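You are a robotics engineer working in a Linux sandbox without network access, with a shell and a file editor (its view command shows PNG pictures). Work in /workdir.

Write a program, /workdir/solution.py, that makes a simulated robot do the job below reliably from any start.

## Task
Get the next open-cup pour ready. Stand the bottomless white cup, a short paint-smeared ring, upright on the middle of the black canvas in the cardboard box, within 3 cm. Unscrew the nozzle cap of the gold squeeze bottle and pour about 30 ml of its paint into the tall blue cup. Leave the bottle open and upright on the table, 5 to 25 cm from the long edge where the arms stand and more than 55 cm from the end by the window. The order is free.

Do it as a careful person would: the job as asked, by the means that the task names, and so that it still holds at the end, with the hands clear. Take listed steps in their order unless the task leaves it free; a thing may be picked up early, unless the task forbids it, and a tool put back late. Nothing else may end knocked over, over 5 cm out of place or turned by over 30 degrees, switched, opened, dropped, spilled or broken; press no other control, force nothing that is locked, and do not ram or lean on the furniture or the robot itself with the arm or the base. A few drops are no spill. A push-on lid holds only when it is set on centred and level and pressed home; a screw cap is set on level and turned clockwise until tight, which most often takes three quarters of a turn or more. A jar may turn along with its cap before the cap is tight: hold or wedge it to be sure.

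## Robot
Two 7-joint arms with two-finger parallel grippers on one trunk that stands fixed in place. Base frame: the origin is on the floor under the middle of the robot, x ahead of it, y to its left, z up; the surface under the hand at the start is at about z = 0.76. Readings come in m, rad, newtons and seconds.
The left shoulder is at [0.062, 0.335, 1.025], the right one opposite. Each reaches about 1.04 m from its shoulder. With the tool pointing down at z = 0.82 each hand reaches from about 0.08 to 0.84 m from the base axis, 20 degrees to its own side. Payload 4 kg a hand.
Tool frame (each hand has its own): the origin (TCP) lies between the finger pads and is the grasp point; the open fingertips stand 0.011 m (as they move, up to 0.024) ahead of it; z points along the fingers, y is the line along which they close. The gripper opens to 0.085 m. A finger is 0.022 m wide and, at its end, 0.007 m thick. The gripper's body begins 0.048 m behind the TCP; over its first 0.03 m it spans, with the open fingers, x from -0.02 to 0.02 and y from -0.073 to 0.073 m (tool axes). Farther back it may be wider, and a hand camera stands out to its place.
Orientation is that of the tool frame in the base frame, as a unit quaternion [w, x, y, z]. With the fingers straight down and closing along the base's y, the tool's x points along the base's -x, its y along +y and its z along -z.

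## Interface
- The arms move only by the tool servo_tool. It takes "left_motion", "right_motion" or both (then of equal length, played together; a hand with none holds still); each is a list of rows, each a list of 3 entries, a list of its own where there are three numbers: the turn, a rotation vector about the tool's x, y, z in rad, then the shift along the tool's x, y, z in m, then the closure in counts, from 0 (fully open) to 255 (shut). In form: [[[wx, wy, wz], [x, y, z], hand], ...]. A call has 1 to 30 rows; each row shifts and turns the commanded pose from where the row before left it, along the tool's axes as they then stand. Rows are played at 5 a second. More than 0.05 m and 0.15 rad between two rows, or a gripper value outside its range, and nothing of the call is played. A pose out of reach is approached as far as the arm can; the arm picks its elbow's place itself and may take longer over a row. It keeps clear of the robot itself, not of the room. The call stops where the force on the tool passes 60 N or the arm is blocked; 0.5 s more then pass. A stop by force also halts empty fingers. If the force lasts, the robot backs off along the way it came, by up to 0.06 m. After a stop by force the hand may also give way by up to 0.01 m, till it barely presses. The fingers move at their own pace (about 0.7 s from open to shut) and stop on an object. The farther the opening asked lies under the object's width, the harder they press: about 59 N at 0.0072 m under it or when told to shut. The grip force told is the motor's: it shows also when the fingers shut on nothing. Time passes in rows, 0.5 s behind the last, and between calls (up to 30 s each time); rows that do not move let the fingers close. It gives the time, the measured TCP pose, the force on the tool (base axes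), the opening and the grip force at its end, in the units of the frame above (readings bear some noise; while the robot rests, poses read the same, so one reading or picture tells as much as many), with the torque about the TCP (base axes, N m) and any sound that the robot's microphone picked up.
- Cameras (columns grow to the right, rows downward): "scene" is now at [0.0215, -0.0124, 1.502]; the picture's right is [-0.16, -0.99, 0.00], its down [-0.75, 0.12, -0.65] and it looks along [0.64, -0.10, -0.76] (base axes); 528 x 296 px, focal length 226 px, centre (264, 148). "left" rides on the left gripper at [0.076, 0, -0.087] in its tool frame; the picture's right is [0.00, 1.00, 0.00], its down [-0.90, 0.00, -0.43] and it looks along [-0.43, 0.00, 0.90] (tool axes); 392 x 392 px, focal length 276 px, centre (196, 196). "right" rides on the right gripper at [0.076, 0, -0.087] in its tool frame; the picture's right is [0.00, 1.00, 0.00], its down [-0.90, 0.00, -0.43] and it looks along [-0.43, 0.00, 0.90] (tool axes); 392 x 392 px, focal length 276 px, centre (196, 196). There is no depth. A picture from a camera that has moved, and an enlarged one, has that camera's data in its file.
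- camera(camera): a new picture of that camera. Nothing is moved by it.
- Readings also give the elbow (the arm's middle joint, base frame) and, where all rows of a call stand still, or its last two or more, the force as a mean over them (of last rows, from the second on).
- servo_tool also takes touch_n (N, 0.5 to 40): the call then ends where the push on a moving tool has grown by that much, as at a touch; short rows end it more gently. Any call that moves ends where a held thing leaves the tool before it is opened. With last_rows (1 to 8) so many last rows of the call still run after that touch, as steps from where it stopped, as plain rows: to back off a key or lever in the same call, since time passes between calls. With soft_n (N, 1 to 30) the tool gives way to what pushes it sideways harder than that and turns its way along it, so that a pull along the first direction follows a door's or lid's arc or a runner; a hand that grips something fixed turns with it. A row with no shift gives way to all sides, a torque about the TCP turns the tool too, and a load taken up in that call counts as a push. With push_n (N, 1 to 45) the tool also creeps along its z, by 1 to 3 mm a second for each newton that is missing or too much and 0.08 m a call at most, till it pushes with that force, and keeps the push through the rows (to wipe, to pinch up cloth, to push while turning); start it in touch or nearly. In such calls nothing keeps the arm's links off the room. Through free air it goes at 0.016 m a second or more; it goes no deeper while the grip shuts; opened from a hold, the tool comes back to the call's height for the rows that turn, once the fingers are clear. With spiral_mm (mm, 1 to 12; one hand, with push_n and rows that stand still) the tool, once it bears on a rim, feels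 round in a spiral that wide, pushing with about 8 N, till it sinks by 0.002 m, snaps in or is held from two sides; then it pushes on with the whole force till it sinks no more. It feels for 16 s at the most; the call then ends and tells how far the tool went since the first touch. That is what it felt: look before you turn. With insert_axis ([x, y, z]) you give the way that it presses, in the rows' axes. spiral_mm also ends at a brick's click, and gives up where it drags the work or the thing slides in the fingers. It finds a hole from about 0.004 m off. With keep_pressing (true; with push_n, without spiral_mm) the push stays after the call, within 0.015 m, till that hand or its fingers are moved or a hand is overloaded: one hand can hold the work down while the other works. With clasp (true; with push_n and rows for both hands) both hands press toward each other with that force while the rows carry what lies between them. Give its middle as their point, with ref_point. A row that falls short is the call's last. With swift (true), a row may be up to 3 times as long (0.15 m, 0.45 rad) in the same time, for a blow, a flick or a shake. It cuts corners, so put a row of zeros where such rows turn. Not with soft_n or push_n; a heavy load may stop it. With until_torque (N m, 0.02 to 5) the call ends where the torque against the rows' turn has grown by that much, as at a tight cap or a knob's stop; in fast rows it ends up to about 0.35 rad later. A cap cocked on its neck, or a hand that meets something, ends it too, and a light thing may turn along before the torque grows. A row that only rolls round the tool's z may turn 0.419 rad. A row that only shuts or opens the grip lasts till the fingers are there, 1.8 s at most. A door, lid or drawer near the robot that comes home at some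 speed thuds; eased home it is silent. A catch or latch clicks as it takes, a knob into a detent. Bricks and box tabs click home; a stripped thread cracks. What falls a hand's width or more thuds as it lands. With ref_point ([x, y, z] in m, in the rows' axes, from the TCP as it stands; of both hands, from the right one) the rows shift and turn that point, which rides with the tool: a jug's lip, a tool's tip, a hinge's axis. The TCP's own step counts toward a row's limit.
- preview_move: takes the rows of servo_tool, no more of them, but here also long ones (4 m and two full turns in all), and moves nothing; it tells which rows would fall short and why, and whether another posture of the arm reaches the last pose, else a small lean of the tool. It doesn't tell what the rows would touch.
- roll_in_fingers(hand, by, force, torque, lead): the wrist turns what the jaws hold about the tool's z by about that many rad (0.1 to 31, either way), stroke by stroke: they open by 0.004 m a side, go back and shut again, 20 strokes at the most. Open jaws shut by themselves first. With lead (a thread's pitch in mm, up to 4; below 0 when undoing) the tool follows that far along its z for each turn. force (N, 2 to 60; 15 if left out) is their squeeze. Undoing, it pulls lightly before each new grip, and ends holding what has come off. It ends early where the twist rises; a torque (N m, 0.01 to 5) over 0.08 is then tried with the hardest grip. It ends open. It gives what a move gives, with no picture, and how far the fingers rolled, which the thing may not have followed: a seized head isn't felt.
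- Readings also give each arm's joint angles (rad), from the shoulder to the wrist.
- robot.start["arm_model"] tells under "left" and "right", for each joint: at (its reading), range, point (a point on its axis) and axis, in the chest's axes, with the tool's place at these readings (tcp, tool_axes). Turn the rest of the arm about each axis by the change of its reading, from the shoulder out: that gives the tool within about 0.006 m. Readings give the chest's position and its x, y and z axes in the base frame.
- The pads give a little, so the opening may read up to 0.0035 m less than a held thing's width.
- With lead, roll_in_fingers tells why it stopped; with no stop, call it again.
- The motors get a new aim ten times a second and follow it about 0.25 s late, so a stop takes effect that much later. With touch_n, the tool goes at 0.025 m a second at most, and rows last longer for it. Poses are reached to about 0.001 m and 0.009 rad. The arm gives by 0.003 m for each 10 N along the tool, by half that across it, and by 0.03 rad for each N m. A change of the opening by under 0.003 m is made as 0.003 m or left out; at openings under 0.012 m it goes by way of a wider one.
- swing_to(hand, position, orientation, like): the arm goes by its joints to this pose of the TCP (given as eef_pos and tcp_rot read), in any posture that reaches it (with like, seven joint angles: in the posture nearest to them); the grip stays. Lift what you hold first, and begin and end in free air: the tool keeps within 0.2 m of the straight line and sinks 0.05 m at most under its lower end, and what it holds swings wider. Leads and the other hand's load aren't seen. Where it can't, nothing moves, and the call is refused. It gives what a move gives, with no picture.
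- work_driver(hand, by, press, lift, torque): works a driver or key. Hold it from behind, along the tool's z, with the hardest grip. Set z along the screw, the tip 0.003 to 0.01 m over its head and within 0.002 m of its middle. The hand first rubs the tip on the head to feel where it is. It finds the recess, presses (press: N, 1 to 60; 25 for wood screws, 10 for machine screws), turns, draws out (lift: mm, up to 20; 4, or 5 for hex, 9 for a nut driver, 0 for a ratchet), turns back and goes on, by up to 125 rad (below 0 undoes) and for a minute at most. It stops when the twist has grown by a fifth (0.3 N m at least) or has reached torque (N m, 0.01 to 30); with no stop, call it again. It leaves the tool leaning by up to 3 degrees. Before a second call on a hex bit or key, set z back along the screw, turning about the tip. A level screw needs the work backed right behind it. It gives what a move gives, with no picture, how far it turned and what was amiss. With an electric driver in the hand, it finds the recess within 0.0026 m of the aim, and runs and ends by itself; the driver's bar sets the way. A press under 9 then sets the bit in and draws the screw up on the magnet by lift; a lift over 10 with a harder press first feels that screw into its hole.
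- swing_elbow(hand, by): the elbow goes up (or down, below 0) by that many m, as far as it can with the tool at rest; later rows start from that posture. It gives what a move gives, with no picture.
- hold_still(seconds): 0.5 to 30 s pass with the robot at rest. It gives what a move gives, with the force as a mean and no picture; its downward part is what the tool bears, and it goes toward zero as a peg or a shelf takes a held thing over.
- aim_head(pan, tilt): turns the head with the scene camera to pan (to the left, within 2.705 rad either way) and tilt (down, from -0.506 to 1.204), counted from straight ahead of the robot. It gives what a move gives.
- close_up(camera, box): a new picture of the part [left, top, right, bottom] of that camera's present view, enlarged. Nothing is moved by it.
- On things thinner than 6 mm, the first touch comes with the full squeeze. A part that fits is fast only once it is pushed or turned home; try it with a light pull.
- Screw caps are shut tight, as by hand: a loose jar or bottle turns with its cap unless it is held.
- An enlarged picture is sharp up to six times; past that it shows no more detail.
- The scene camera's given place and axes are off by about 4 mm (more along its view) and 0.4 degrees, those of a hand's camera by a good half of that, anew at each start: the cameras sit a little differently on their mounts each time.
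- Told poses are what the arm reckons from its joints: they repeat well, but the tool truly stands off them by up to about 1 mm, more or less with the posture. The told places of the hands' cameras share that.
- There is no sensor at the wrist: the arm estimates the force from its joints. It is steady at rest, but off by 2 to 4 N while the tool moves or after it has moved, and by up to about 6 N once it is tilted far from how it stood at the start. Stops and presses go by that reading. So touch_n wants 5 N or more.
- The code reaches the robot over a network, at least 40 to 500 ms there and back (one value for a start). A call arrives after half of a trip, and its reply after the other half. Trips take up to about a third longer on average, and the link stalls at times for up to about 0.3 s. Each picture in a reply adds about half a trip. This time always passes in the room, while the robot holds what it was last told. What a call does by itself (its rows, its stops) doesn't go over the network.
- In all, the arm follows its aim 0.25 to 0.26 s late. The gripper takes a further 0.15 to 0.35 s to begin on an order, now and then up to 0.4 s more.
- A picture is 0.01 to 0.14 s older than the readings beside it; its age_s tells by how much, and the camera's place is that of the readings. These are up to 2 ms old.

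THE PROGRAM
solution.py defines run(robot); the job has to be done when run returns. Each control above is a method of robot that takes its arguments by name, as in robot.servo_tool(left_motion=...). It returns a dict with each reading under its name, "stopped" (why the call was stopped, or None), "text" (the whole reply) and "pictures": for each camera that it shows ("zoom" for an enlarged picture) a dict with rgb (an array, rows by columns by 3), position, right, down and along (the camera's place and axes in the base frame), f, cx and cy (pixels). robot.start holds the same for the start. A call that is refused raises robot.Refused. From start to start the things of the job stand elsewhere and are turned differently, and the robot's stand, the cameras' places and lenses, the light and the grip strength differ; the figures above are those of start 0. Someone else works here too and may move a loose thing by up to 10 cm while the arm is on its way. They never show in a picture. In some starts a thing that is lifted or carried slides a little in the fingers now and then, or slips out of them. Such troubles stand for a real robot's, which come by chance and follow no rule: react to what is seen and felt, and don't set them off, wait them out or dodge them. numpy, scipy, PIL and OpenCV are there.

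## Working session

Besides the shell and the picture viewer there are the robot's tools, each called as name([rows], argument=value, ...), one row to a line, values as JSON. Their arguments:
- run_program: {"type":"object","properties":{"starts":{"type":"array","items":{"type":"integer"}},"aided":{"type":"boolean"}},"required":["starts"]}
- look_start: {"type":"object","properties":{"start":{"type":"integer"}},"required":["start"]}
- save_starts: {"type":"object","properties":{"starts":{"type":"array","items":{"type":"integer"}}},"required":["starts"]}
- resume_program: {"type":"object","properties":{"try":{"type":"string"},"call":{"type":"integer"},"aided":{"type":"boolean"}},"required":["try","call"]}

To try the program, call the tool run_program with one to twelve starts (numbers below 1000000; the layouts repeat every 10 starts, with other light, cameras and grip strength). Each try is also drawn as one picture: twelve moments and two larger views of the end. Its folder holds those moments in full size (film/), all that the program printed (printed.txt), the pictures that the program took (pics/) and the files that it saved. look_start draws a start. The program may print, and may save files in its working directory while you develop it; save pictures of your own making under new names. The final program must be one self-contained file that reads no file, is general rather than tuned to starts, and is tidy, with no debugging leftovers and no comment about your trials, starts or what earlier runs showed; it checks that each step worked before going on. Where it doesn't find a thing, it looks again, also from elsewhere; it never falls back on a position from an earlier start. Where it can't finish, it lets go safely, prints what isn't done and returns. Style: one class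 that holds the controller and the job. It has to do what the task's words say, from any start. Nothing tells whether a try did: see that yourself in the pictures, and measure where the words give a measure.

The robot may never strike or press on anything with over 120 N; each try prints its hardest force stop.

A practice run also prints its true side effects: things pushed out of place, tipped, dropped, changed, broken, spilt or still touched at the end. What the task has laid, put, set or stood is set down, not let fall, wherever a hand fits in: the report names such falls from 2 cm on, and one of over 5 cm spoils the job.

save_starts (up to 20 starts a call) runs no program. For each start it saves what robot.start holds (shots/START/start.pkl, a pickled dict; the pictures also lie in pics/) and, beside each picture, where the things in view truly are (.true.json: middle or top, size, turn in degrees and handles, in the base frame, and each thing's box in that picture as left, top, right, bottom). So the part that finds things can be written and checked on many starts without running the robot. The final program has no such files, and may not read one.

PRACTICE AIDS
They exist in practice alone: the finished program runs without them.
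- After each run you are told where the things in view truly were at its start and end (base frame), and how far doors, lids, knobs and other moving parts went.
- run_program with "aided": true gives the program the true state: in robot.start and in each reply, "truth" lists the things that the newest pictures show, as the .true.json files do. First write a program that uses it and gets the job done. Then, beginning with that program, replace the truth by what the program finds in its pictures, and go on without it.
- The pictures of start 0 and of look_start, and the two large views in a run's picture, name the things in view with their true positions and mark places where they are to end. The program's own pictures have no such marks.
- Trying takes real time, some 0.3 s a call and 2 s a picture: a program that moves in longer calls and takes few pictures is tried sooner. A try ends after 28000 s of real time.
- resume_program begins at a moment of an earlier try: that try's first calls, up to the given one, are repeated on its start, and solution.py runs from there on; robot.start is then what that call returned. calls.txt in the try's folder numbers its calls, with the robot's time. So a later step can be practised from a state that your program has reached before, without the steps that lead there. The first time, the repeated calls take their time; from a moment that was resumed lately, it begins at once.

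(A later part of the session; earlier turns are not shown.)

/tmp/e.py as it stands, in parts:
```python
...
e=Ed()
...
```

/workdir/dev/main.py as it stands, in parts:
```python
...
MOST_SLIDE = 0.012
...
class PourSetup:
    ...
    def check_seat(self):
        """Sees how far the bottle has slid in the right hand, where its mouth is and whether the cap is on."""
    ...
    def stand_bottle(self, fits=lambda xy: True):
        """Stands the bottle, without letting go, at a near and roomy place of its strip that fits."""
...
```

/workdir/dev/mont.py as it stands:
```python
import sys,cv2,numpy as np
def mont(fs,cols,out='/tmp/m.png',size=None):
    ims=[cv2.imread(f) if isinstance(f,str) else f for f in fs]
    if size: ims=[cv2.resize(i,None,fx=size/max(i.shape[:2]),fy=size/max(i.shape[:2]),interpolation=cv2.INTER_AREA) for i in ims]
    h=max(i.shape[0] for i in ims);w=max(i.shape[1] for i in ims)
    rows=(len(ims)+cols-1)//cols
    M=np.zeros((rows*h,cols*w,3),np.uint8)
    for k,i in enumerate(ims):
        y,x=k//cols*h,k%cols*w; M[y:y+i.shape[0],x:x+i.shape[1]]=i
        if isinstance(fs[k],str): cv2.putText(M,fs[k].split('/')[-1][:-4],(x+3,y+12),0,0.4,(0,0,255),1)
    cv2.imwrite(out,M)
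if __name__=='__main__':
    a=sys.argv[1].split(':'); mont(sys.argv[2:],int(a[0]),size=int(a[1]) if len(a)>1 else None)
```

View /tmp/m.png

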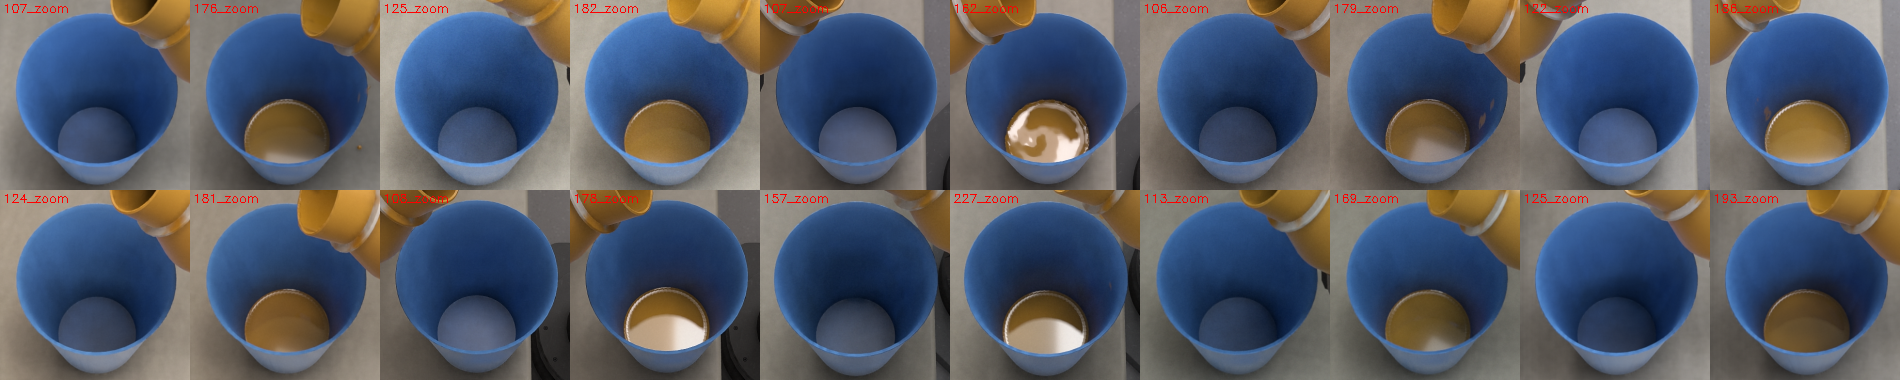

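```bash
cd /workdir/runs/025_start110/pics; ls *_zoom.png | tail -12; python /workdir/dev/mont.py 4:392 $(ls *_zoom.png | tail -8); tail -42 ../calls.txt | head -30
```

```text
145_zoom.png
147_zoom.png
149_zoom.png
152_zoom.png
154_zoom.png
156_zoom.png
158_zoom.png
161_zoom.png
165_zoom.png
169_zoom.png
172_zoom.png
176_zoom.png
122 234.3 s close_up
123 235.5 s servo_tool
124 235.8 s close_up
125 237.1 s servo_tool
126 237.4 s close_up
127 238.6 s servo_tool
128 238.9 s close_up
129 240.2 s servo_tool
130 240.5 s close_up
131 241.7 s servo_tool
132 242.0 s close_up
133 243.2 s servo_tool
134 243.5 s close_up
135 245.9 s servo_tool
136 249.2 s hold_still
137 249.6 s close_up
138 254.8 s servo_tool
139 258.1 s hold_still
140 258.4 s close_up
141 265.2 s servo_tool
142 268.5 s hold_still
143 268.8 s close_up
144 275.2 s servo_tool
145 278.5 s hold_still
146 278.8 s close_up
147 284.8 s servo_tool
148 288.1 s hold_still
149 288.4 s close_up
150 291.5 s servo_tool
151 291.8 s camera
```

View /tmp/m.png

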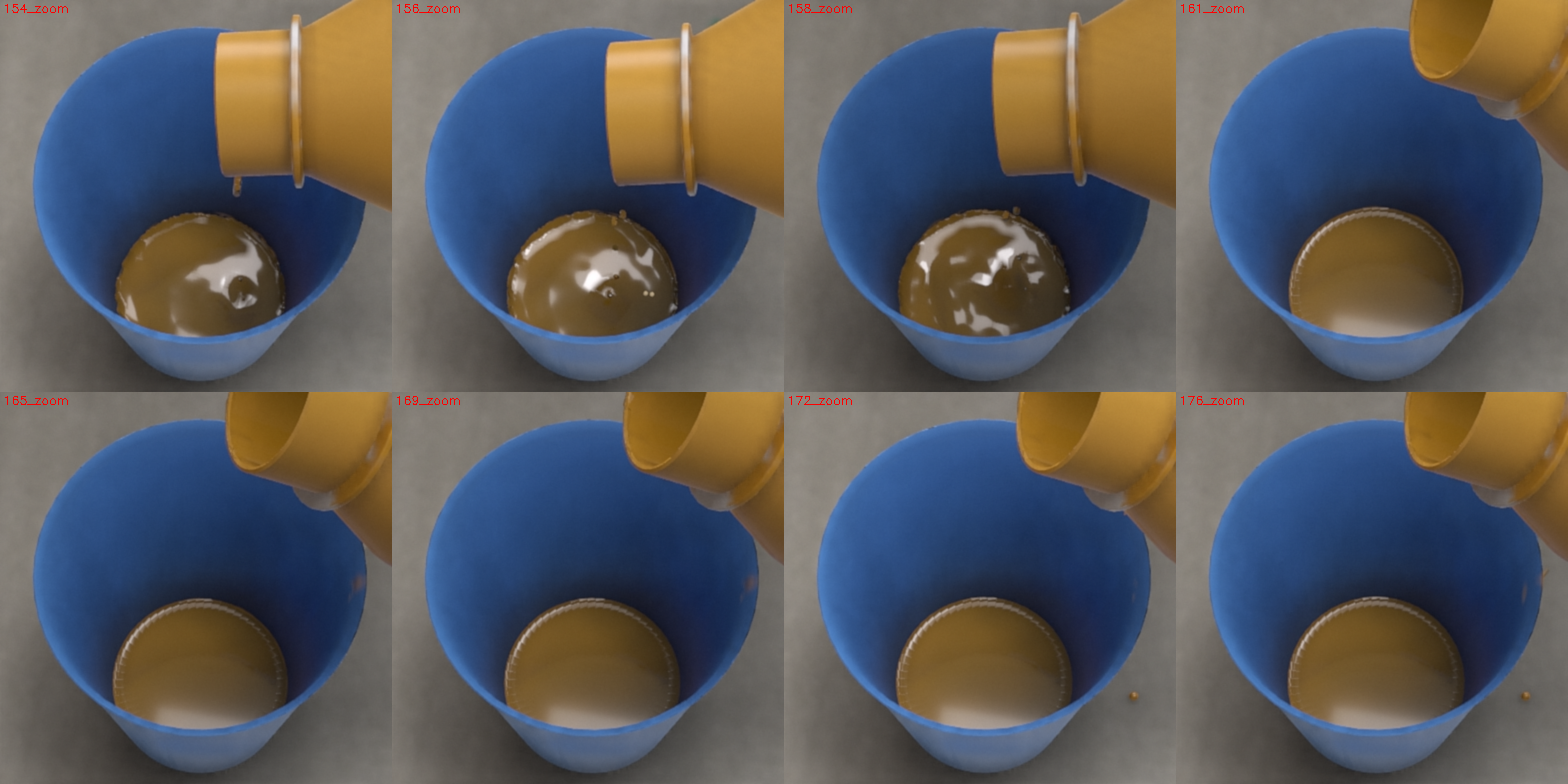

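```bash
cd /workdir/dev; ./e <<'E'
e.rep("""            self.check_seat()
            if abs(self.slide) > MOST_SLIDE:
                self.stand_bottle()
""","""            self.check_seat()
            if abs(self.slide) > 0.75 * MOST_SLIDE:
                self.stand_bottle()
""")
E
./final.sh; diff main.py main_v8.py
```

```text
unread attrs set()
1135 lines
832c832
<             if abs(self.slide) > 0.75 * MOST_SLIDE:
---
>             if abs(self.slide) > MOST_SLIDE:
```

run_program(starts=[120,121,122,123,124,125,126,127,128,129,137,134])

```text
start 120: the program ran to its end; ended at 305 s after 195 calls; force stops 0; side effects: none; picture: runs/026_start120/film.png
truly, at the start (base frame, m): bottomless plastic cup middle [0.386, 0.329, 0.779], turned -85.0 degrees; wet black canvas middle [0.918, 0.047, 0.827], turned -48.0 degrees; gold paint bottle middle [0.437, -0.163, 0.839], turned 24.0 degrees; blue rinsing cup middle [0.44, 0.029, 0.815], turned -139.0 degrees; table front edge top [0.405, -0.15, 0.76], turned -90.0 degrees; gold paint bottle nozzle cap middle [0.437, -0.163, 0.928], turned 24.0 degrees
truly, at the end (base frame, m): wet black canvas middle [0.918, 0.047, 0.827], turned -48.0 degrees; gold paint bottle middle [0.426, -0.082, 0.839], turned 45.0 degrees; blue rinsing cup middle [0.44, 0.029, 0.815], turned -139.0 degrees; table front edge top [0.405, -0.15, 0.76], turned -90.0 degrees; black paint bottle nozzle cap middle [0.7, -0.502, 0.978], turned -105.0 degrees; black paint bottle middle [0.7, -0.502, 0.864], turned -105.0 degrees; white mixing cup middle [0.65, -0.61, 0.808], turned -90.0 degrees
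truly, parts that move: paint spinner turns from 0 (shut) to 360 (open) degrees: -0 at the start, -0 to -0 on the way, -0 at the end
place_ring: the ring slipped out of the fingers
place_ring: the ring was not found
place_ring: the ring was not found
place_ring: the ring was not found
place_ring: the ring was not found
place_ring: the ring was not found
The blue cup holds about 30 ml.
Not done: standing the ring on the canvas.

start 121: the program ran to its end; ended at 321 s after 179 calls; force stops 0; side effects: none; picture: runs/026_start121/film.png
truly, at the start (base frame, m): bottomless plastic cup middle [0.442, 0.029, 0.779], turned 128.0 degrees; wet black canvas middle [0.917, -0.053, 0.827], turned -48.0 degrees; gold paint bottle middle [0.447, -0.452, 0.839], turned 21.0 degrees; blue rinsing cup middle [0.371, -0.135, 0.815], turned 165.0 degrees; table front edge top [0.405, -0.25, 0.76], turned -90.0 degrees; gold paint bottle nozzle cap middle [0.447, -0.452, 0.928], turned 21.0 degrees
truly, at the end (base frame, m): bottomless plastic cup middle [0.92, -0.054, 0.868], turned -176.0 degrees; wet black canvas middle [0.917, -0.054, 0.827], turned -48.0 degrees; gold paint bottle middle [0.425, -0.237, 0.839], turned 44.0 degrees; blue rinsing cup middle [0.371, -0.135, 0.815], turned 165.0 degrees; table front edge top [0.405, -0.25, 0.76], turned -90.0 degrees; black paint bottle nozzle cap middle [0.7, -0.609, 0.978], turned -105.0 degrees; black paint bottle middle [0.7, -0.609, 0.864], turned -105.0 degrees
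truly, parts that move: paint spinner turns from 0 (shut) to 360 (open) degrees: -0 at the start, -0.8 to -0 on the way, -0.8 at the end
The blue cup holds about 31 ml.
The job is done.

start 122: the program ran to its end; ended at 308 s after 197 calls; force stops 0; side effects: none; picture: runs/026_start122/film.png
truly, at the start (base frame, m): bottomless plastic cup middle [0.467, 0.422, 0.779], turned -177.0 degrees; wet black canvas middle [0.917, -0.003, 0.827], turned -48.0 degrees; gold paint bottle middle [0.458, -0.101, 0.839], turned 74.0 degrees; blue rinsing cup middle [0.322, 0.12, 0.815], turned -85.0 degrees; table front edge top [0.405, -0.2, 0.76], turned -90.0 degrees; gold paint bottle nozzle cap middle [0.458, -0.101, 0.928], turned 74.0 degrees
truly, at the end (base frame, m): bottomless plastic cup middle [0.919, -0.001, 0.868], turned -155.0 degrees; wet black canvas middle [0.918, -0.003, 0.827], turned -48.0 degrees; gold paint bottle middle [0.426, -0.085, 0.839], turned 75.0 degrees; blue rinsing cup middle [0.322, 0.12, 0.815], turned -85.0 degrees; table front edge top [0.405, -0.2, 0.76], turned -90.0 degrees; black paint bottle nozzle cap middle [0.7, -0.457, 0.978], turned -105.0 degrees; black paint bottle middle [0.7, -0.457, 0.864], turned -105.0 degrees
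truly, parts that move: paint spinner turns from 0 (shut) to 360 (open) degrees: -0 at the start, -0 to -0 on the way, 0 at the end
place_ring: the ring is no longer where it was
The bottle slid in the fingers and is gripped anew.
The blue cup holds about 30 ml.
The job is done.

start 123: the program ran to its end; ended at 300 s after 181 calls; force stops 0; side effects: none; picture: runs/026_start123/film.png
truly, at the start (base frame, m): bottomless plastic cup middle [0.384, 0.336, 0.779], turned 76.0 degrees; wet black canvas middle [0.918, 0.047, 0.827], turned -48.0 degrees; gold paint bottle middle [0.362, -0.232, 0.839], turned 98.0 degrees; blue rinsing cup middle [0.388, 0.067, 0.815], turned 172.0 degrees; table front edge top [0.405, -0.15, 0.76], turned -90.0 degrees; gold paint bottle nozzle cap middle [0.362, -0.232, 0.928], turned 98.0 degrees; black paint bottle nozzle cap middle [0.661, -0.45, 0.978], turned -105.0 degrees
truly, at the end (base frame, m): bottomless plastic cup middle [0.911, 0.048, 0.868], turned 109.0 degrees; wet black canvas middle [0.918, 0.047, 0.827], turned -48.0 degrees; gold paint bottle middle [0.428, -0.211, 0.839], turned 105.0 degrees; blue rinsing cup middle [0.388, 0.067, 0.815], turned 172.0 degrees; table front edge top [0.405, -0.15, 0.76], turned -90.0 degrees; black paint bottle nozzle cap middle [0.661, -0.45, 0.978], turned -105.0 degrees; black paint bottle middle [0.661, -0.45, 0.864], turned -105.0 degrees; white mixing cup middle [0.65, -0.61, 0.808], turned -90.0 degrees
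truly, parts that move: paint spinner turns from 0 (shut) to 360 (open) degrees: -0 at the start, -0 to 0.1 on the way, 0.1 at the end
place_ring: the ring is no longer where it was
The blue cup holds about 30 ml.
The job is done.

start 124: the program ran to its end; ended at 313 s after 179 calls; force stops 0; side effects: none; picture: runs/026_start124/film.png
truly, at the start (base frame, m): bottomless plastic cup middle [0.554, 0.163, 0.779], turned -152.0 degrees; wet black canvas middle [0.968, -0.003, 0.827], turned -48.0 degrees; gold paint bottle middle [0.404, -0.318, 0.839], turned -131.0 degrees; blue rinsing cup middle [0.38, -0.013, 0.815], turned -179.0 degrees; table front edge top [0.455, -0.2, 0.76], turned -90.0 degrees; gold paint bottle nozzle cap middle [0.404, -0.318, 0.928], turned -131.0 degrees
truly, at the end (base frame, m): bottomless plastic cup middle [0.964, -0.001, 0.868], turned 169.0 degrees; wet black canvas middle [0.967, -0.003, 0.827], turned -47.0 degrees; gold paint bottle middle [0.506, -0.081, 0.839], turned -137.0 degrees; blue rinsing cup middle [0.38, -0.013, 0.815], turned -179.0 degrees; table front edge top [0.455, -0.2, 0.76], turned -90.0 degrees; black paint bottle nozzle cap middle [0.75, -0.448, 0.978], turned -105.0 degrees; black paint bottle middle [0.75, -0.448, 0.864], turned -105.0 degrees
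truly, parts that move: paint spinner turns from 0 (shut) to 360 (open) degrees: -0 at the start, -0.2 to 0.3 on the way, 0.3 at the end
The blue cup holds about 30 ml.
The job is done.

start 125: the program ran to its end; ended at 369 s after 178 calls; force stops 0; side effects: none; picture: runs/026_start125/film.png
truly, at the start (base frame, m): bottomless plastic cup middle [0.288, 0.269, 0.779], turned -170.0 degrees; wet black canvas middle [0.868, -0.053, 0.827], turned -48.0 degrees; gold paint bottle middle [0.413, -0.493, 0.839], turned 146.0 degrees; blue rinsing cup middle [0.359, -0.11, 0.815], turned -48.0 degrees; table front edge top [0.355, -0.25, 0.76], turned -90.0 degrees; gold paint bottle nozzle cap middle [0.413, -0.493, 0.928], turned 146.0 degrees
truly, at the end (base frame, m): bottomless plastic cup middle [0.869, -0.05, 0.868], turned -99.0 degrees; wet black canvas middle [0.868, -0.053, 0.827], turned -48.0 degrees; gold paint bottle middle [0.405, 0.235, 0.839], turned 134.0 degrees; blue rinsing cup middle [0.359, -0.11, 0.815], turned -48.0 degrees; table front edge top [0.355, -0.25, 0.76], turned -90.0 degrees; black paint bottle nozzle cap middle [0.692, -0.55, 0.978], turned -105.0 degrees; gold paint bottle nozzle cap middle [0.345, 0.319, 0.783], turned 136.0 degrees; black paint bottle middle [0.692, -0.55, 0.864], turned -105.0 degrees
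truly, parts that move: paint spinner turns from 0 (shut) to 360 (open) degrees: -0 at the start, -0 to 0.1 on the way, 0.1 at the end
open_bottle: the bottle slipped out of the fingers
pour: the left arm did not finish its swing
pour: the left arm did not finish its swing
pour: the left arm did not finish its swing
pour: the left arm did not finish its swing
pour: the left arm did not finish its swing
pour: the left arm did not finish its swing
The blue cup holds about 0 ml.
Not done: pouring.

start 126: the program ran to its end; ended at 259 s after 161 calls; force stops 0; side effects: none; picture: runs/026_start126/film.png
truly, at the start (base frame, m): bottomless plastic cup middle [0.449, 0.114, 0.779], turned -105.0 degrees; wet black canvas middle [0.868, 0.047, 0.827], turned -48.0 degrees; gold paint bottle middle [0.341, -0.166, 0.839], turned 20.0 degrees; blue rinsing cup middle [0.261, 0.194, 0.815], turned 112.0 degrees; table front edge top [0.355, -0.15, 0.76], turned -90.0 degrees; gold paint bottle nozzle cap middle [0.341, -0.166, 0.928], turned 20.0 degrees; black paint bottle nozzle cap middle [0.65, -0.494, 0.978], turned -105.0 degrees
truly, at the end (base frame, m): bottomless plastic cup middle [0.869, 0.041, 0.868], turned -156.0 degrees; wet black canvas middle [0.867, 0.046, 0.827], turned -48.0 degrees; gold paint bottle middle [0.375, -0.108, 0.839], turned 30.0 degrees; blue rinsing cup middle [0.261, 0.194, 0.815], turned 112.0 degrees; table front edge top [0.355, -0.15, 0.76], turned -90.0 degrees; black paint bottle nozzle cap middle [0.65, -0.494, 0.978], turned -105.0 degrees; black paint bottle middle [0.65, -0.494, 0.864], turned -105.0 degrees; white mixing cup middle [0.6, -0.61, 0.808], turned -90.0 degrees
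truly, parts that move: paint spinner turns from 0 (shut) to 360 (open) degrees: -0 at the start, -0.6 to -0 on the way, -0.6 at the end
The blue cup holds about 30 ml.
The job is done.

start 127: the program ran to its end; ended at 297 s after 179 calls; force stops 0; side effects: none; picture: runs/026_start127/film.png
truly, at the start (base frame, m): bottomless plastic cup middle [0.311, 0.228, 0.779], turned 114.0 degrees; wet black canvas middle [0.918, 0.047, 0.827], turned -48.0 degrees; gold paint bottle middle [0.503, 0.001, 0.839], turned 133.0 degrees; blue rinsing cup middle [0.33, 0.336, 0.815], turned 85.0 degrees; table front edge top [0.405, -0.15, 0.76], turned -90.0 degrees; gold paint bottle nozzle cap middle [0.503, 0.001, 0.928], turned 133.0 degrees; black paint bottle middle [0.7, -0.36, 0.864], turned -105.0 degrees
truly, at the end (base frame, m): bottomless plastic cup middle [0.917, 0.047, 0.868], turned 27.0 degrees; wet black canvas middle [0.917, 0.046, 0.827], turned -48.0 degrees; gold paint bottle middle [0.427, 0.021, 0.839], turned 165.0 degrees; blue rinsing cup middle [0.33, 0.336, 0.815], turned 85.0 degrees; table front edge top [0.405, -0.15, 0.76], turned -90.0 degrees; black paint bottle nozzle cap middle [0.7, -0.36, 0.978], turned -105.0 degrees; black paint bottle middle [0.7, -0.36, 0.864], turned -105.0 degrees; white mixing cup middle [0.65, -0.61, 0.808], turned -90.0 degrees
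truly, parts that move: paint spinner turns from 0 (shut) to 360 (open) degrees: -0 at the start, -0.6 to -0 on the way, -0.6 at the end
The blue cup holds about 31 ml.
The job is done.

start 128: the program ran to its end; ended at 285 s after 161 calls; force stops 0; side effects: none; picture: runs/026_start128/film.png
truly, at the start (base frame, m): bottomless plastic cup middle [0.406, 0.308, 0.779], turned 42.0 degrees; wet black canvas middle [0.868, -0.003, 0.827], turned -48.0 degrees; gold paint bottle middle [0.356, -0.217, 0.839], turned 89.0 degrees; blue rinsing cup middle [0.315, -0.016, 0.815], turned 110.0 degrees; table front edge top [0.355, -0.2, 0.76], turned -90.0 degrees; gold paint bottle nozzle cap middle [0.356, -0.217, 0.928], turned 89.0 degrees
truly, at the end (base frame, m): bottomless plastic cup middle [0.865, 0.005, 0.868], turned 84.0 degrees; wet black canvas middle [0.867, -0.004, 0.827], turned -51.0 degrees; gold paint bottle middle [0.37, -0.128, 0.839], turned 105.0 degrees; blue rinsing cup middle [0.315, -0.016, 0.815], turned 110.0 degrees; table front edge top [0.355, -0.2, 0.76], turned -90.0 degrees; black paint bottle nozzle cap middle [0.65, -0.531, 0.978], turned -105.0 degrees; black paint bottle middle [0.65, -0.531, 0.864], turned -105.0 degrees; white mixing cup middle [0.6, -0.66, 0.808], turned -90.0 degrees
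truly, parts that move: paint spinner turns from 0 (shut) to 360 (open) degrees: -0 at the start, -3.2 to -0 on the way, -3.2 at the end
The blue cup holds about 29 ml.
The job is done.

start 129: the program ran to its end; ended at 304 s after 180 calls; force stops 0; side effects: none; picture: runs/026_start129/film.png
truly, at the start (base frame, m): bottomless plastic cup middle [0.463, 0.165, 0.779], turned 156.0 degrees; wet black canvas middle [0.868, 0.047, 0.827], turned -48.0 degrees; gold paint bottle middle [0.33, -0.369, 0.839], turned 70.0 degrees; blue rinsing cup middle [0.456, -0.128, 0.815], turned -1.0 degrees; table front edge top [0.355, -0.15, 0.76], turned -90.0 degrees; gold paint bottle nozzle cap middle [0.33, -0.369, 0.928], turned 70.0 degrees; black paint bottle nozzle cap middle [0.562, -0.45, 0.978], turned -105.0 degrees; cardboard splash box middle [0.847, 0.075, 0.871], turned -90.0 degrees; paint spinner middle [0.85, 0.05, 0.795], turned to -0.0 degrees (shut 0.0, open 360.0); black paint bottle middle [0.562, -0.45, 0.864], turned -105.0 degrees
truly, at the end (base frame, m): bottomless plastic cup middle [0.866, 0.049, 0.868], turned 117.0 degrees; wet black canvas middle [0.868, 0.047, 0.827], turned -47.0 degrees; gold paint bottle middle [0.345, -0.204, 0.839], turned 79.0 degrees; blue rinsing cup middle [0.456, -0.128, 0.815], turned -1.0 degrees; table front edge top [0.355, -0.15, 0.76], turned -90.0 degrees; black paint bottle nozzle cap middle [0.562, -0.45, 0.978], turned -105.0 degrees; black paint bottle middle [0.562, -0.45, 0.864], turned -105.0 degrees; white mixing cup middle [0.6, -0.61, 0.808], turned -90.0 degrees; turquoise paint bottle nozzle cap middle [0.802, -0.51, 0.928], turned -102.0 degrees
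truly, parts that move: paint spinner turns from 0 (shut) to 360 (open) degrees: -0 at the start, -0 to 0.2 on the way, 0.2 at the end
The blue cup holds about 30 ml.
The job is done.

start 137: the program ran to its end; ended at 302 s after 169 calls; force stops 0; side effects: none; picture: runs/026_start137/film.png
truly, at the start (base frame, m): bottomless plastic cup middle [0.311, 0.228, 0.779], turned 114.0 degrees; wet black canvas middle [0.918, 0.047, 0.827], turned -48.0 degrees; gold paint bottle middle [0.503, 0.001, 0.839], turned 133.0 degrees; blue rinsing cup middle [0.33, 0.336, 0.815], turned 85.0 degrees; table front edge top [0.405, -0.15, 0.76], turned -90.0 degrees; gold paint bottle nozzle cap middle [0.503, 0.001, 0.928], turned 133.0 degrees
truly, at the end (base frame, m): bottomless plastic cup middle [0.917, 0.046, 0.868], turned 25.0 degrees; wet black canvas middle [0.917, 0.046, 0.827], turned -48.0 degrees; gold paint bottle middle [0.43, 0.036, 0.839], turned 165.0 degrees; blue rinsing cup middle [0.33, 0.336, 0.815], turned 85.0 degrees; table front edge top [0.405, -0.15, 0.76], turned -90.0 degrees; black paint bottle nozzle cap middle [0.7, -0.36, 0.978], turned -105.0 degrees; black paint bottle middle [0.7, -0.36, 0.864], turned -105.0 degrees; white mixing cup middle [0.65, -0.61, 0.808], turned -90.0 degrees
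truly, parts that move: paint spinner turns from 0 (shut) to 360 (open) degrees: -0 at the start, -0.8 to -0 on the way, -0.8 at the end
The blue cup holds about 29 ml.
The job is done.

start 134: the program ran to its end; ended at 289 s after 184 calls; force stops 0; side effects: none; picture: runs/026_start134/film.png
truly, at the start (base frame, m): bottomless plastic cup middle [0.554, 0.163, 0.779], turned -152.0 degrees; wet black canvas middle [0.967, -0.003, 0.827], turned -48.0 degrees; gold paint bottle middle [0.404, -0.318, 0.839], turned -131.0 degrees; blue rinsing cup middle [0.38, -0.013, 0.815], turned -179.0 degrees; table front edge top [0.455, -0.2, 0.76], turned -90.0 degrees; gold paint bottle nozzle cap middle [0.404, -0.318, 0.928], turned -131.0 degrees
truly, at the end (base frame, m): bottomless plastic cup middle [0.966, 0.0, 0.868], turned 170.0 degrees; wet black canvas middle [0.968, -0.003, 0.827], turned -47.0 degrees; gold paint bottle middle [0.481, -0.1, 0.839], turned -127.0 degrees; blue rinsing cup middle [0.38, -0.013, 0.815], turned -179.0 degrees; table front edge top [0.455, -0.2, 0.76], turned -90.0 degrees; black paint bottle nozzle cap middle [0.75, -0.448, 0.978], turned -105.0 degrees; black paint bottle middle [0.75, -0.448, 0.864], turned -105.0 degrees
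truly, parts that move: paint spinner turns from 0 (shut) to 360 (open) degrees: -0 at the start, -0 to 0.4 on the way, 0.4 at the end
The blue cup holds about 29 ml.
The job is done.
```

View /workdir/runs/026_start120/film.png

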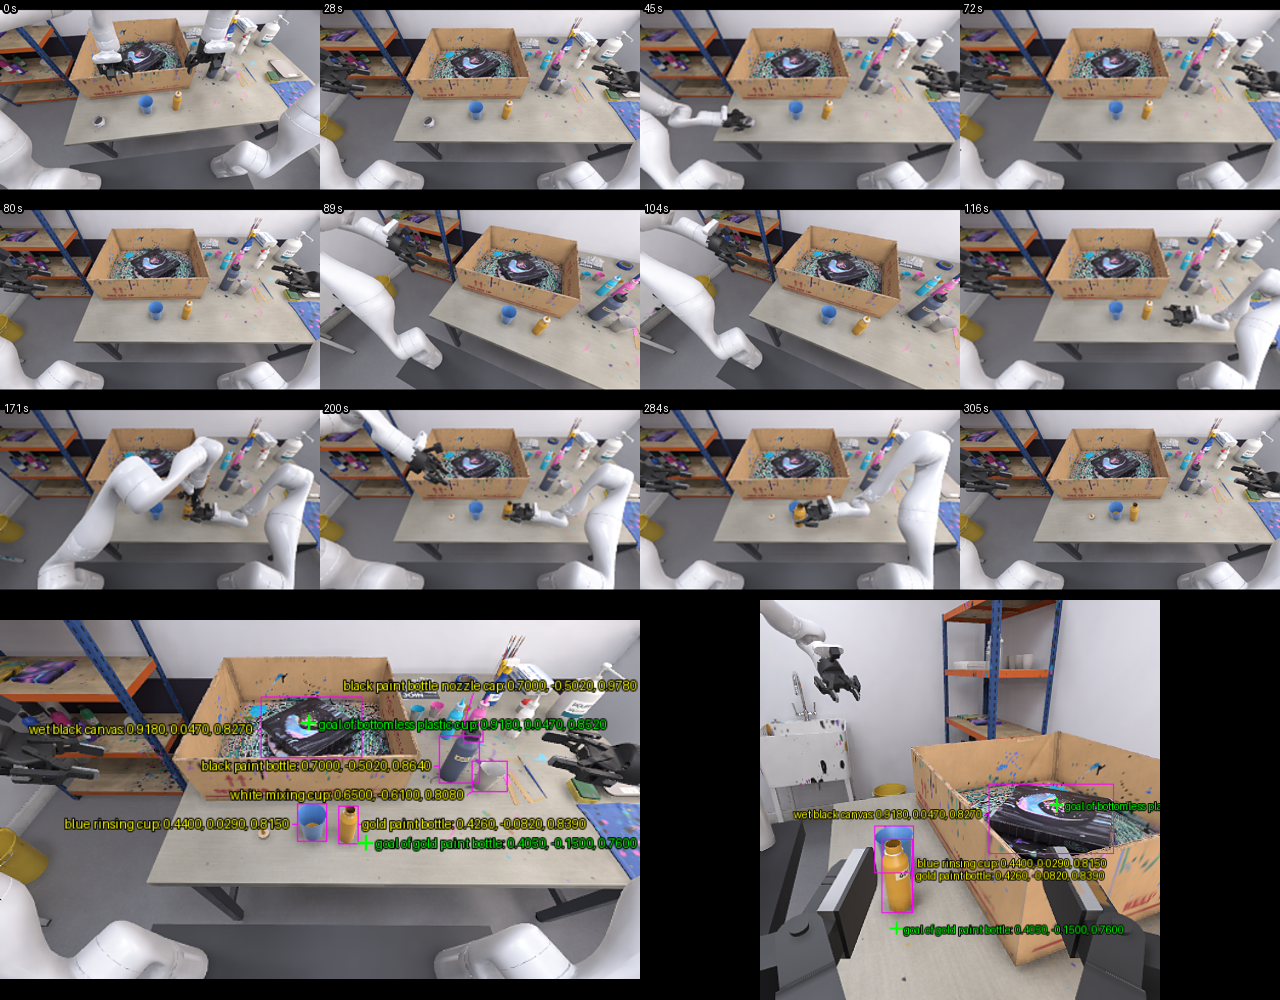

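View /workdir/runs/026_start125/film.png

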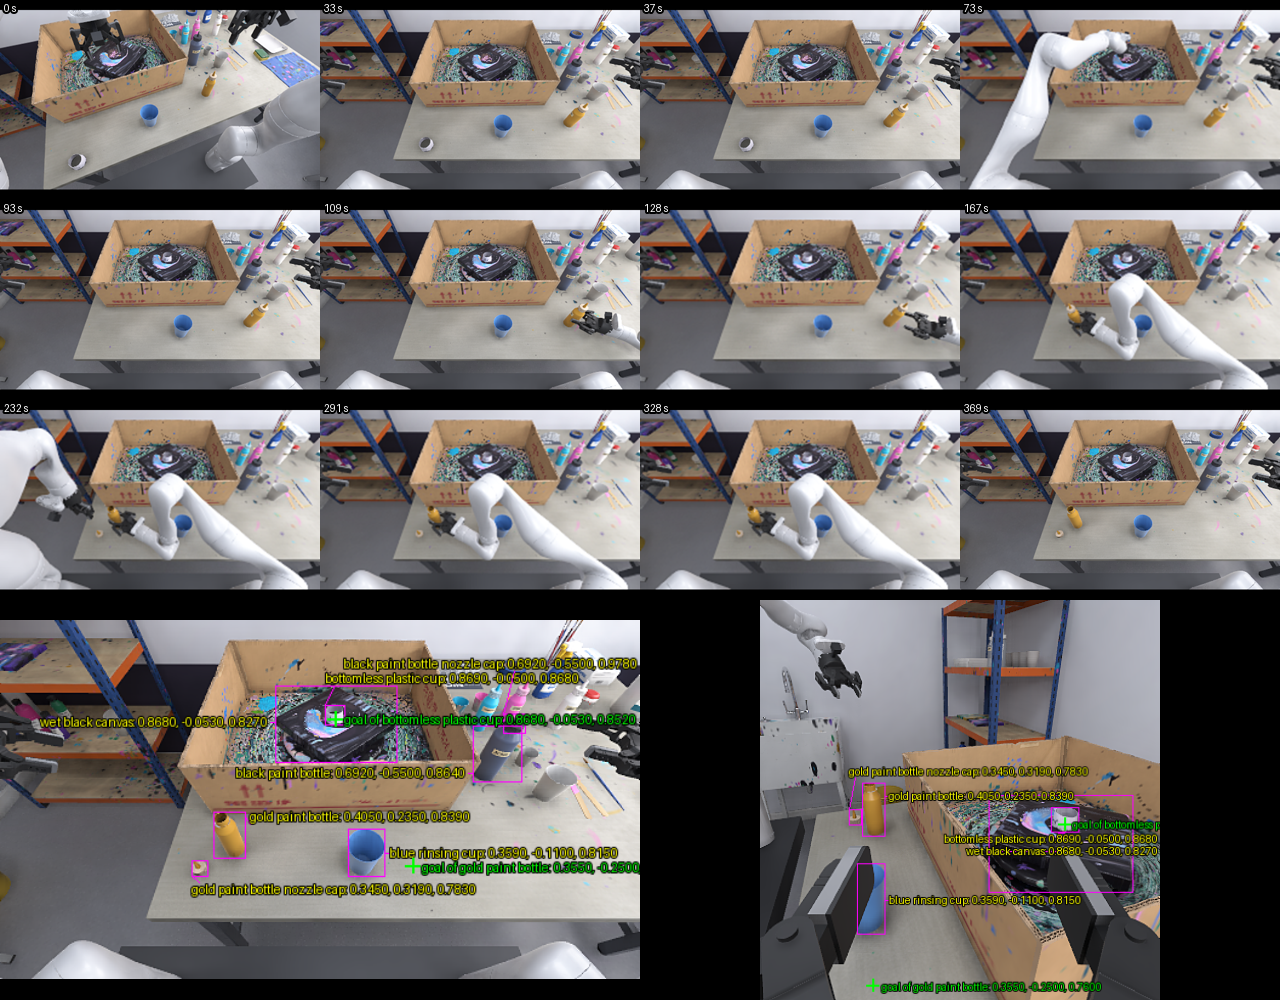

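```bash
cd /workdir/runs/026_start120; sed -n 1,50p calls.txt | tr '\n' ';'; echo; ls pics/*.png | head -40 | xargs -n1 basename | tr '\n' ' '; ls . film
```

```text
1 12.4 s swing_to;2 13.5 s servo_tool;3 26.4 s swing_to;4 27.6 s aim_head;5 27.8 s camera;6 28.3 s camera;7 28.6 s close_up;8 29.0 s camera;9 29.4 s close_up;10 29.7 s camera;11 30.0 s close_up;12 31.1 s camera;13 31.8 s close_up;14 32.1 s camera;15 33.8 s swing_to;16 34.7 s servo_tool;17 36.8 s servo_tool;18 37.0 s camera;19 38.2 s servo_tool;20 38.4 s camera;21 39.4 s servo_tool;22 42.9 s servo_tool;23 45.0 s servo_tool;24 45.9 s servo_tool;25 47.9 s servo_tool;26 50.7 s servo_tool;27 55.6 s swing_to;28 59.4 s swing_to;29 62.5 s swing_to;30 64.0 s servo_tool;31 72.3 s swing_to;32 72.5 s camera;33 74.3 s aim_head;34 74.5 s camera;35 76.5 s aim_head;36 76.8 s camera;37 78.5 s aim_head;38 78.7 s camera;39 79.3 s camera;40 79.7 s camera;41 81.6 s aim_head;42 81.8 s camera;43 83.9 s aim_head;44 84.0 s camera;45 85.8 s aim_head;46 86.0 s camera;47 86.6 s camera;48 87.2 s camera;49 89.0 s aim_head;50 89.2 s camera;
000_left.png 000_right.png 000_scene.png 007_scene.png 008_scene.png 009_zoom.png 010_scene.png 011_zoom.png 012_scene.png 013_zoom.png 014_scene.png 015_zoom.png 016_scene.png 020_left.png 023_left.png 042_scene.png 044_scene.png 046_scene.png 048_left.png 049_right.png 050_scene.png 052_scene.png 054_scene.png 056_left.png 057_right.png 058_scene.png 060_scene.png 062_scene.png 064_left.png 065_right.png 066_scene.png 068_scene.png 070_scene.png 072_left.png 073_right.png 074_scene.png 076_scene.png 078_scene.png 080_left.png 081_right.png .:
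calls.txt
film
film.png
pics
printed.txt
solution.py

film:
00_0s.png
01_28s.png
02_45s.png
03_72s.png
04_80s.png
05_89s.png
06_104s.png
07_116s.png
08_171s.png
09_200s.png
10_284s.png
11_305s.png
```

```bash
cd /workdir/dev; cat wrap.py | head -90; cat > ../solution.py <<'E'
import numpy as np
def run(robot):
    s = robot.start
    for k in ("clock","left_eef_pos","left_tcp_rot","left_opening","left_grip_force","left_joint angles","left_force"):
        print(k, s.get(k))
    print(s.get("text","")[:1200])
    for c in ("left","scene"):
        r = robot.camera(camera=c)
        for t in r.get("truth") or []:
            if "bottomless" in str(t): print(c, t)
E
```

```text
import pickle, traceback, time
np.set_printoptions(precision=4, suppress=True, linewidth=220)
NAMES = {'ring': 'bottomless plastic cup', 'cup': 'blue rinsing cup', 'bottle': 'gold paint bottle', 'cap': 'gold paint bottle nozzle cap', 'canvas': 'wet black canvas'}


class Dev(PourSetup):
    n = 0
    forced = []
    truth = {}
    log = None

    def say(self, *a):
        if self.log is None: Dev.log = open('log.txt', 'w')
        print(*a, file=self.log, flush=True)

    def call(self, control, **k):
        who = [f.name for f in traceback.extract_stack()[:-1] if f.name not in ('call', 'run', 'play', '<module>', 'attempt', '_run_code', '_run_module_as_main')][-3:]
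        self.n += 1
        try:
            r = super().call(control, **k)
        except RuntimeError as e:
            self.say(self.n, who, 'REFUSED', e); raise
        self.rel = ''
        for t in r.get('truth') or []:
            old = self.truth.get(t['name'])
            if t['name'] == NAMES['ring'] and self.held['left'] and self.held['left'][0] == 'ring':
                p, ax = self.pose('left'); rel = 1000 * ax.T @ (np.array(t['centre']) - p); self.rel = 'REL %.0f %.0f %.0f' % tuple(rel)
            elif old and t['name'] in NAMES.values() and (np.linalg.norm(np.subtract(old['centre'], t['centre'])) > 0.003 or abs(old['tilt'] - t['tilt']) > 2):
                self.say('      MOVED', t['name'], old['centre'], '->', t['centre'], 'tilt', t['tilt'])
            self.truth[t['name']] = t
        hand = k.get('hand') or ('left' if 'left_motion' in k else 'right' if 'right_motion' in k else None)
        head = f"{self.n} {self.state['clock']} {'>'.join(who)} {control}"
        if hand:
            s = self.state
            self.say(head, hand, s[hand + '_eef_pos'], 'q', np.round(s[hand + '_joint angles'], 2), 'el', s[hand + '_elbow'][2], 'F', s[hand + '_force'], 'op', s[hand + '_opening'], s[hand + '_grip_force'], self.rel, (r['stopped'] or '')[:150], r['text'][-110:].replace('\n', '|') if control == 'roll_in_fingers' else '')
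        else:
            self.say(head, k)
        for line in r.get('text', '').split('\n'):
            if 'thud' in line or 'sound' in line or 'heard' in line: self.say('      SOUND', line[:200])
        for c, p in r.get('pictures', {}).items():
            p = dict(p); p['rgb'] = cv2.imencode('.png', p['rgb'][:, :, ::-1])[1]
            pickle.dump({'pic': p, 'who': who, 'cam': k.get('camera'), 'zoom': c == 'zoom', 's': {a: b for a, b in self.state.items() if a not in ('pictures', 'text')}, 'truth': dict(self.truth), 'places': dict(self.places)}, open(f'p{self.n:03d}.pkl', 'wb'))
        return r

    def true(self, thing):
        t = self.truth.get(NAMES[thing]); return None if t is None else np.array(t['centre'])

    def spot(self, picture, thing, grid, *a, **k):
        xy = super().spot(picture, thing, grid, *a, **k); t = self.true(thing)
        self.say('    spot', thing, xy, getattr(self, 'last_share', ''), 'err', None if xy is None or t is None else (xy - t[:2]) * 1000, 'true', t)
        return xy

    def approach(self, hand, thing, h):
        if MODE == 'wall' and thing not in self.forced:
            self.forced.append(thing); self.survey(thing); self.glance('cup', 'bottle'); self.fetch(hand, thing, h)
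        c = super().approach(hand, thing, h); self.say('    approach', thing, c); return c

    def pick(self, hand, thing, axes):
        self.say('    pick', hand, thing, 'z', axes[:, 2], 'x', axes[:, 0], 'room', self.room_down(hand, thing, self.places[thing], axes)); super().pick(hand, thing, axes)

    def shove(self, hand, thing, depth, dy=0):
        xy = self.survey(thing); to = self.on_table(depth, xy[1] + dy)
        opts = [(min(self.room_down(hand, thing, p, self.axes(h, pt)) for p in (xy, to)), 0.003 * abs(self.posture(hand, self.way_down(thing, xy, self.axes(h, pt))[3])[0][6]), self.axes(h, pt)) for h in range(0, 360, 10) for pt in (95, 103, 111)]
        if not self.ranked(opts): print('no shove', thing); return
        axes = self.ranked(opts, 0.02)[0]
        self.pick(hand, thing, axes)
        way = self.way_down(thing, to, axes)
        self.move(hand, way[5], way[4], step=0.025); self.set_down(hand, way[3]); self.release(hand, FROM_ABOVE[thing][2]); self.move(hand, way[2], step=0.015); self.park(hand)

    def plan_pour(self):
        c = super().plan_pour(); self.say('    pour plan', c and c[:3]); return c

    def check_seat(self):
        try: super().check_seat()
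        finally: self.say('    seat', np.array(self.last_share), self.capped)

    def find_table(self, p):
        r = super().find_table(p); self.say('    table', r, round(self.edge or 0, 3), self.edge_slope and round(self.edge_slope, 3), np.array(self.edge_span), self.wall); return r

    def find_canvas(self, p, g, reach):
        xy = super().find_canvas(p, g, reach); t = self.true('canvas')
        self.say('    canvas', xy, np.array(self.last_share), 'err', None if xy is None or t is None else (xy - t[:2]) * 1000); return xy

    def dump(self):
        xy = self.survey('cup'); self.places.pop('ring', None)
        hand, h = max(((hand, SIDE[hand] * -h) for hand in SIDE for h in range(10, 160, 5)), key=lambda o: self.room(o[0], self.filled(self.way_to_bottle(xy, o[1])), OPEN, skip=['cup']))
        aloft, far = self.way_to_bottle(xy, h)[:2]
        self.grip(hand, OPEN)
```

resume_program(try="026_start120", call=26, aided=true)

```text
start 120: the program ran to its end; ended at 51 s after 2 calls; force stops 0; side effects: open cup is still touched; picture: runs/027_start120/film.png
truly, at the start (base frame, m): bottomless plastic cup middle [0.386, 0.329, 0.779], turned -85.0 degrees; wet black canvas middle [0.918, 0.047, 0.827], turned -48.0 degrees; gold paint bottle middle [0.437, -0.163, 0.839], turned 24.0 degrees; blue rinsing cup middle [0.44, 0.029, 0.815], turned -139.0 degrees; table front edge top [0.405, -0.15, 0.76], turned -90.0 degrees; gold paint bottle nozzle cap middle [0.437, -0.163, 0.928], turned 24.0 degrees
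truly, at the end (base frame, m): bottomless plastic cup middle [0.354, 0.409, 1.112], turned -85.0 degrees; wet black canvas middle [0.918, 0.047, 0.827], turned -48.0 degrees; gold paint bottle middle [0.437, -0.163, 0.839], turned 24.0 degrees; blue rinsing cup middle [0.44, 0.029, 0.815], turned -139.0 degrees; table front edge top [0.405, -0.15, 0.76], turned -90.0 degrees; black paint bottle nozzle cap middle [0.7, -0.502, 0.978], turned -105.0 degrees; gold paint bottle nozzle cap middle [0.437, -0.163, 0.928], turned 24.0 degrees; black paint bottle middle [0.7, -0.502, 0.864], turned -105.0 degrees; white mixing cup middle [0.65, -0.61, 0.808], turned -90.0 degrees
clock 50.7
left_eef_pos [0.3521, 0.4162, 1.1199]
left_tcp_rot [0.229, 0.749, -0.524, 0.335]
left_opening 0.0517
left_grip_force 21.9
left_joint angles [-0.927, 0.175, 0.04, 1.758, 2.471, -1.731, -0.88]
left_force [-2.3, 1.1, -0.3]
clock: 50.7
left_eef_pos: [0.3521, 0.4162, 1.1199]
left_tcp_rot: [0.229, 0.749, -0.524, 0.335]
left_force: [-2.3, 1.1, -0.3]
left_ft_torque: [0.04, -0.39, 0.15]
left_opening: 0.0517
left_grip_force: 21.9
left_joint angles: [-0.927, 0.175, 0.04, 1.758, 2.471, -1.731, -0.88]
left_elbow: [0.1, 0.3921, 1.439]
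right_eef_pos: [0.4201, -0.4798, 1.1499]
right_tcp_rot: [-0.407, 0.579, 0.406, 0.578]
right_force: [5.2, -0.4, 1.9]
right_ft_torque: [-0.16, -0.21, 0.82]
right_opening: 0.0851
right_grip_force: 0.0
right_joint angles: [-1.117, 0.693, -0.112, 1.571, 2.093, -2.04, -0.782]
right_elbow: [0.1731, -0.574, 1.3489]
left joints allow a turn about the tool's z of: [4.014, -2.269]
chest position: [0.0002, -0.0001, 1.0248]
chest axes: [[1.0, 0.0, 0.0], [0.0, 1.0, 0.0], [0.0, 0.0, 1.0]]
head pan, tilt: [0.0, 0.922]
left {'name': 'bottomless plastic cup', 'centre': [0.354, 0.409, 1.112], 'size': [0.067, 0.067, 0.039], 'yaw': -85.0, 'tilt': 1, 'foot_top_z': [1.092, 1.132]}
scene {'name': 'bottomless plastic cup', 'centre': [0.354, 0.409, 1.112], 'size': [0.067, 0.067, 0.039], 'yaw': -85.0, 'tilt': 1, 'foot_top_z': [1.092, 1.132]}
```

resume_program(try="026_start120", call=28, aided=true)

```text
start 120: the program ran to its end; ended at 60 s after 2 calls; force stops 0; side effects: open cup is still touched; picture: runs/028_start120/film.png
truly, at the start (base frame, m): bottomless plastic cup middle [0.386, 0.329, 0.779], turned -85.0 degrees; wet black canvas middle [0.918, 0.047, 0.827], turned -48.0 degrees; gold paint bottle middle [0.437, -0.163, 0.839], turned 24.0 degrees; blue rinsing cup middle [0.44, 0.029, 0.815], turned -139.0 degrees; table front edge top [0.405, -0.15, 0.76], turned -90.0 degrees; gold paint bottle nozzle cap middle [0.437, -0.163, 0.928], turned 24.0 degrees
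truly, at the end (base frame, m): bottomless plastic cup middle [0.744, 0.297, 1.251], turned -36.0 degrees; wet black canvas middle [0.918, 0.047, 0.827], turned -48.0 degrees; gold paint bottle middle [0.437, -0.163, 0.839], turned 24.0 degrees; blue rinsing cup middle [0.44, 0.029, 0.815], turned -139.0 degrees; table front edge top [0.405, -0.15, 0.76], turned -90.0 degrees; black paint bottle nozzle cap middle [0.7, -0.502, 0.978], turned -105.0 degrees; gold paint bottle nozzle cap middle [0.437, -0.163, 0.928], turned 24.0 degrees; black paint bottle middle [0.7, -0.502, 0.864], turned -105.0 degrees; white mixing cup middle [0.65, -0.61, 0.808], turned -90.0 degrees
clock 59.0
left_eef_pos [0.7344, 0.2974, 1.2547]
left_tcp_rot [-0.085, 0.763, -0.181, 0.614]
left_opening 0.0517
left_grip_force 21.9
left_joint angles [0.037, 0.192, 0.037, 1.74, 0.641, -0.159, -0.248]
left_force [1.4, 1.7, -1.0]
clock: 59.0
left_eef_pos: [0.7344, 0.2974, 1.2547]
left_tcp_rot: [-0.085, 0.763, -0.181, 0.614]
left_force: [1.4, 1.7, -1.0]
left_ft_torque: [0.04, -0.47, -0.31]
left_opening: 0.0517
left_grip_force: 21.9
left_joint angles: [0.037, 0.192, 0.037, 1.74, 0.641, -0.159, -0.248]
left_elbow: [0.141, 0.3321, 1.438]
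right_eef_pos: [0.4201, -0.4798, 1.1498]
right_tcp_rot: [-0.407, 0.579, 0.405, 0.579]
right_force: [4.3, -0.9, 1.7]
right_ft_torque: [-0.07, -0.28, 0.8]
right_opening: 0.0851
right_grip_force: 0.0
right_joint angles: [-1.117, 0.693, -0.112, 1.571, 2.093, -2.04, -0.782]
right_elbow: [0.1731, -0.574, 1.3489]
chest position: [0.0002, -0.0001, 1.0248]
chest axes: [[1.0, 0.0, 0.0], [0.0, 1.0, 0.0], [0.0, 0.0, 1.0]]
head pan, tilt: [0.0, 0.922]
left {'name': 'bottomless plastic cup', 'centre': [0.744, 0.297, 1.251], 'size': [0.067, 0.067, 0.039], 'yaw': -36.0, 'tilt': 34, 'foot_top_z': [1.209, 1.294]}
scene {'name': 'bottomless plastic cup', 'centre': [0.744, 0.297, 1.251], 'size': [0.067, 0.067, 0.039], 'yaw': -35.0, 'tilt': 34, 'foot_top_z': [1.209, 1.294]}
```

resume_program(try="026_start120", call=29, aided=true)

```text
start 120: the program ran to its end; ended at 62 s after 2 calls; force stops 0; side effects: open cup is still touched; picture: runs/029_start120/film.png
truly, at the start (base frame, m): bottomless plastic cup middle [0.386, 0.329, 0.779], turned -85.0 degrees; wet black canvas middle [0.918, 0.047, 0.827], turned -48.0 degrees; gold paint bottle middle [0.437, -0.163, 0.839], turned 24.0 degrees; blue rinsing cup middle [0.44, 0.029, 0.815], turned -139.0 degrees; table front edge top [0.405, -0.15, 0.76], turned -90.0 degrees; gold paint bottle nozzle cap middle [0.437, -0.163, 0.928], turned 24.0 degrees
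truly, at the end (base frame, m): bottomless plastic cup middle [0.64, 0.136, 1.108], turned -34.0 degrees; wet black canvas middle [0.918, 0.047, 0.827], turned -48.0 degrees; gold paint bottle middle [0.437, -0.163, 0.839], turned 24.0 degrees; blue rinsing cup middle [0.44, 0.029, 0.815], turned -139.0 degrees; table front edge top [0.405, -0.15, 0.76], turned -90.0 degrees; black paint bottle nozzle cap middle [0.7, -0.502, 0.978], turned -105.0 degrees; gold paint bottle nozzle cap middle [0.437, -0.163, 0.928], turned 24.0 degrees; cardboard splash box middle [0.897, 0.075, 0.871], turned -90.0 degrees; black paint bottle middle [0.7, -0.502, 0.864], turned -105.0 degrees; paint spinner middle [0.9, 0.05, 0.795], turned to -0.0 degrees (shut 0.0, open 360.0); white mixing cup middle [0.65, -0.61, 0.808], turned -90.0 degrees
truly, parts that move: paint spinner turns from 0 (shut) to 360 (open) degrees: -0 at the start, -0 to -0 on the way, -0 at the end
clock 61.4
left_eef_pos [0.6326, 0.1374, 1.1199]
left_tcp_rot [0.065, 0.901, -0.15, 0.402]
left_opening 0.0513
left_grip_force 18.5
left_joint angles [0.298, 0.192, -0.024, 1.74, 0.002, 0.372, 0.009]
left_force [0.1, 0.4, -0.7]
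clock: 61.4
left_eef_pos: [0.6326, 0.1374, 1.1199]
left_tcp_rot: [0.065, 0.901, -0.15, 0.402]
left_force: [0.1, 0.4, -0.7]
left_ft_torque: [0.18, -0.25, -0.05]
left_opening: 0.0513
left_grip_force: 18.5
left_joint angles: [0.298, 0.192, -0.024, 1.74, 0.002, 0.372, 0.009]
left_elbow: [0.138, 0.3121, 1.438]
right_eef_pos: [0.42, -0.4798, 1.1499]
right_tcp_rot: [-0.407, 0.579, 0.405, 0.579]
right_force: [4.9, -0.5, 2.0]
right_ft_torque: [0.03, -0.19, 0.77]
right_opening: 0.0851
right_grip_force: 0.0
right_joint angles: [-1.117, 0.693, -0.112, 1.571, 2.093, -2.04, -0.782]
right_elbow: [0.1731, -0.574, 1.3489]
chest position: [0.0002, -0.0001, 1.0248]
chest axes: [[1.0, 0.0, 0.0], [0.0, 1.0, 0.0], [0.0, 0.0, 1.0]]
head pan, tilt: [0.0, 0.922]
left {'name': 'bottomless plastic cup', 'centre': [0.64, 0.136, 1.108], 'size': [0.067, 0.067, 0.039], 'yaw': -34.0, 'tilt': 1, 'foot_top_z': [1.088, 1.128]}
scene {'name': 'bottomless plastic cup', 'centre': [0.64, 0.136, 1.108], 'size': [0.067, 0.067, 0.039], 'yaw': -34.0, 'tilt': 1, 'foot_top_z': [1.088, 1.128]}
```

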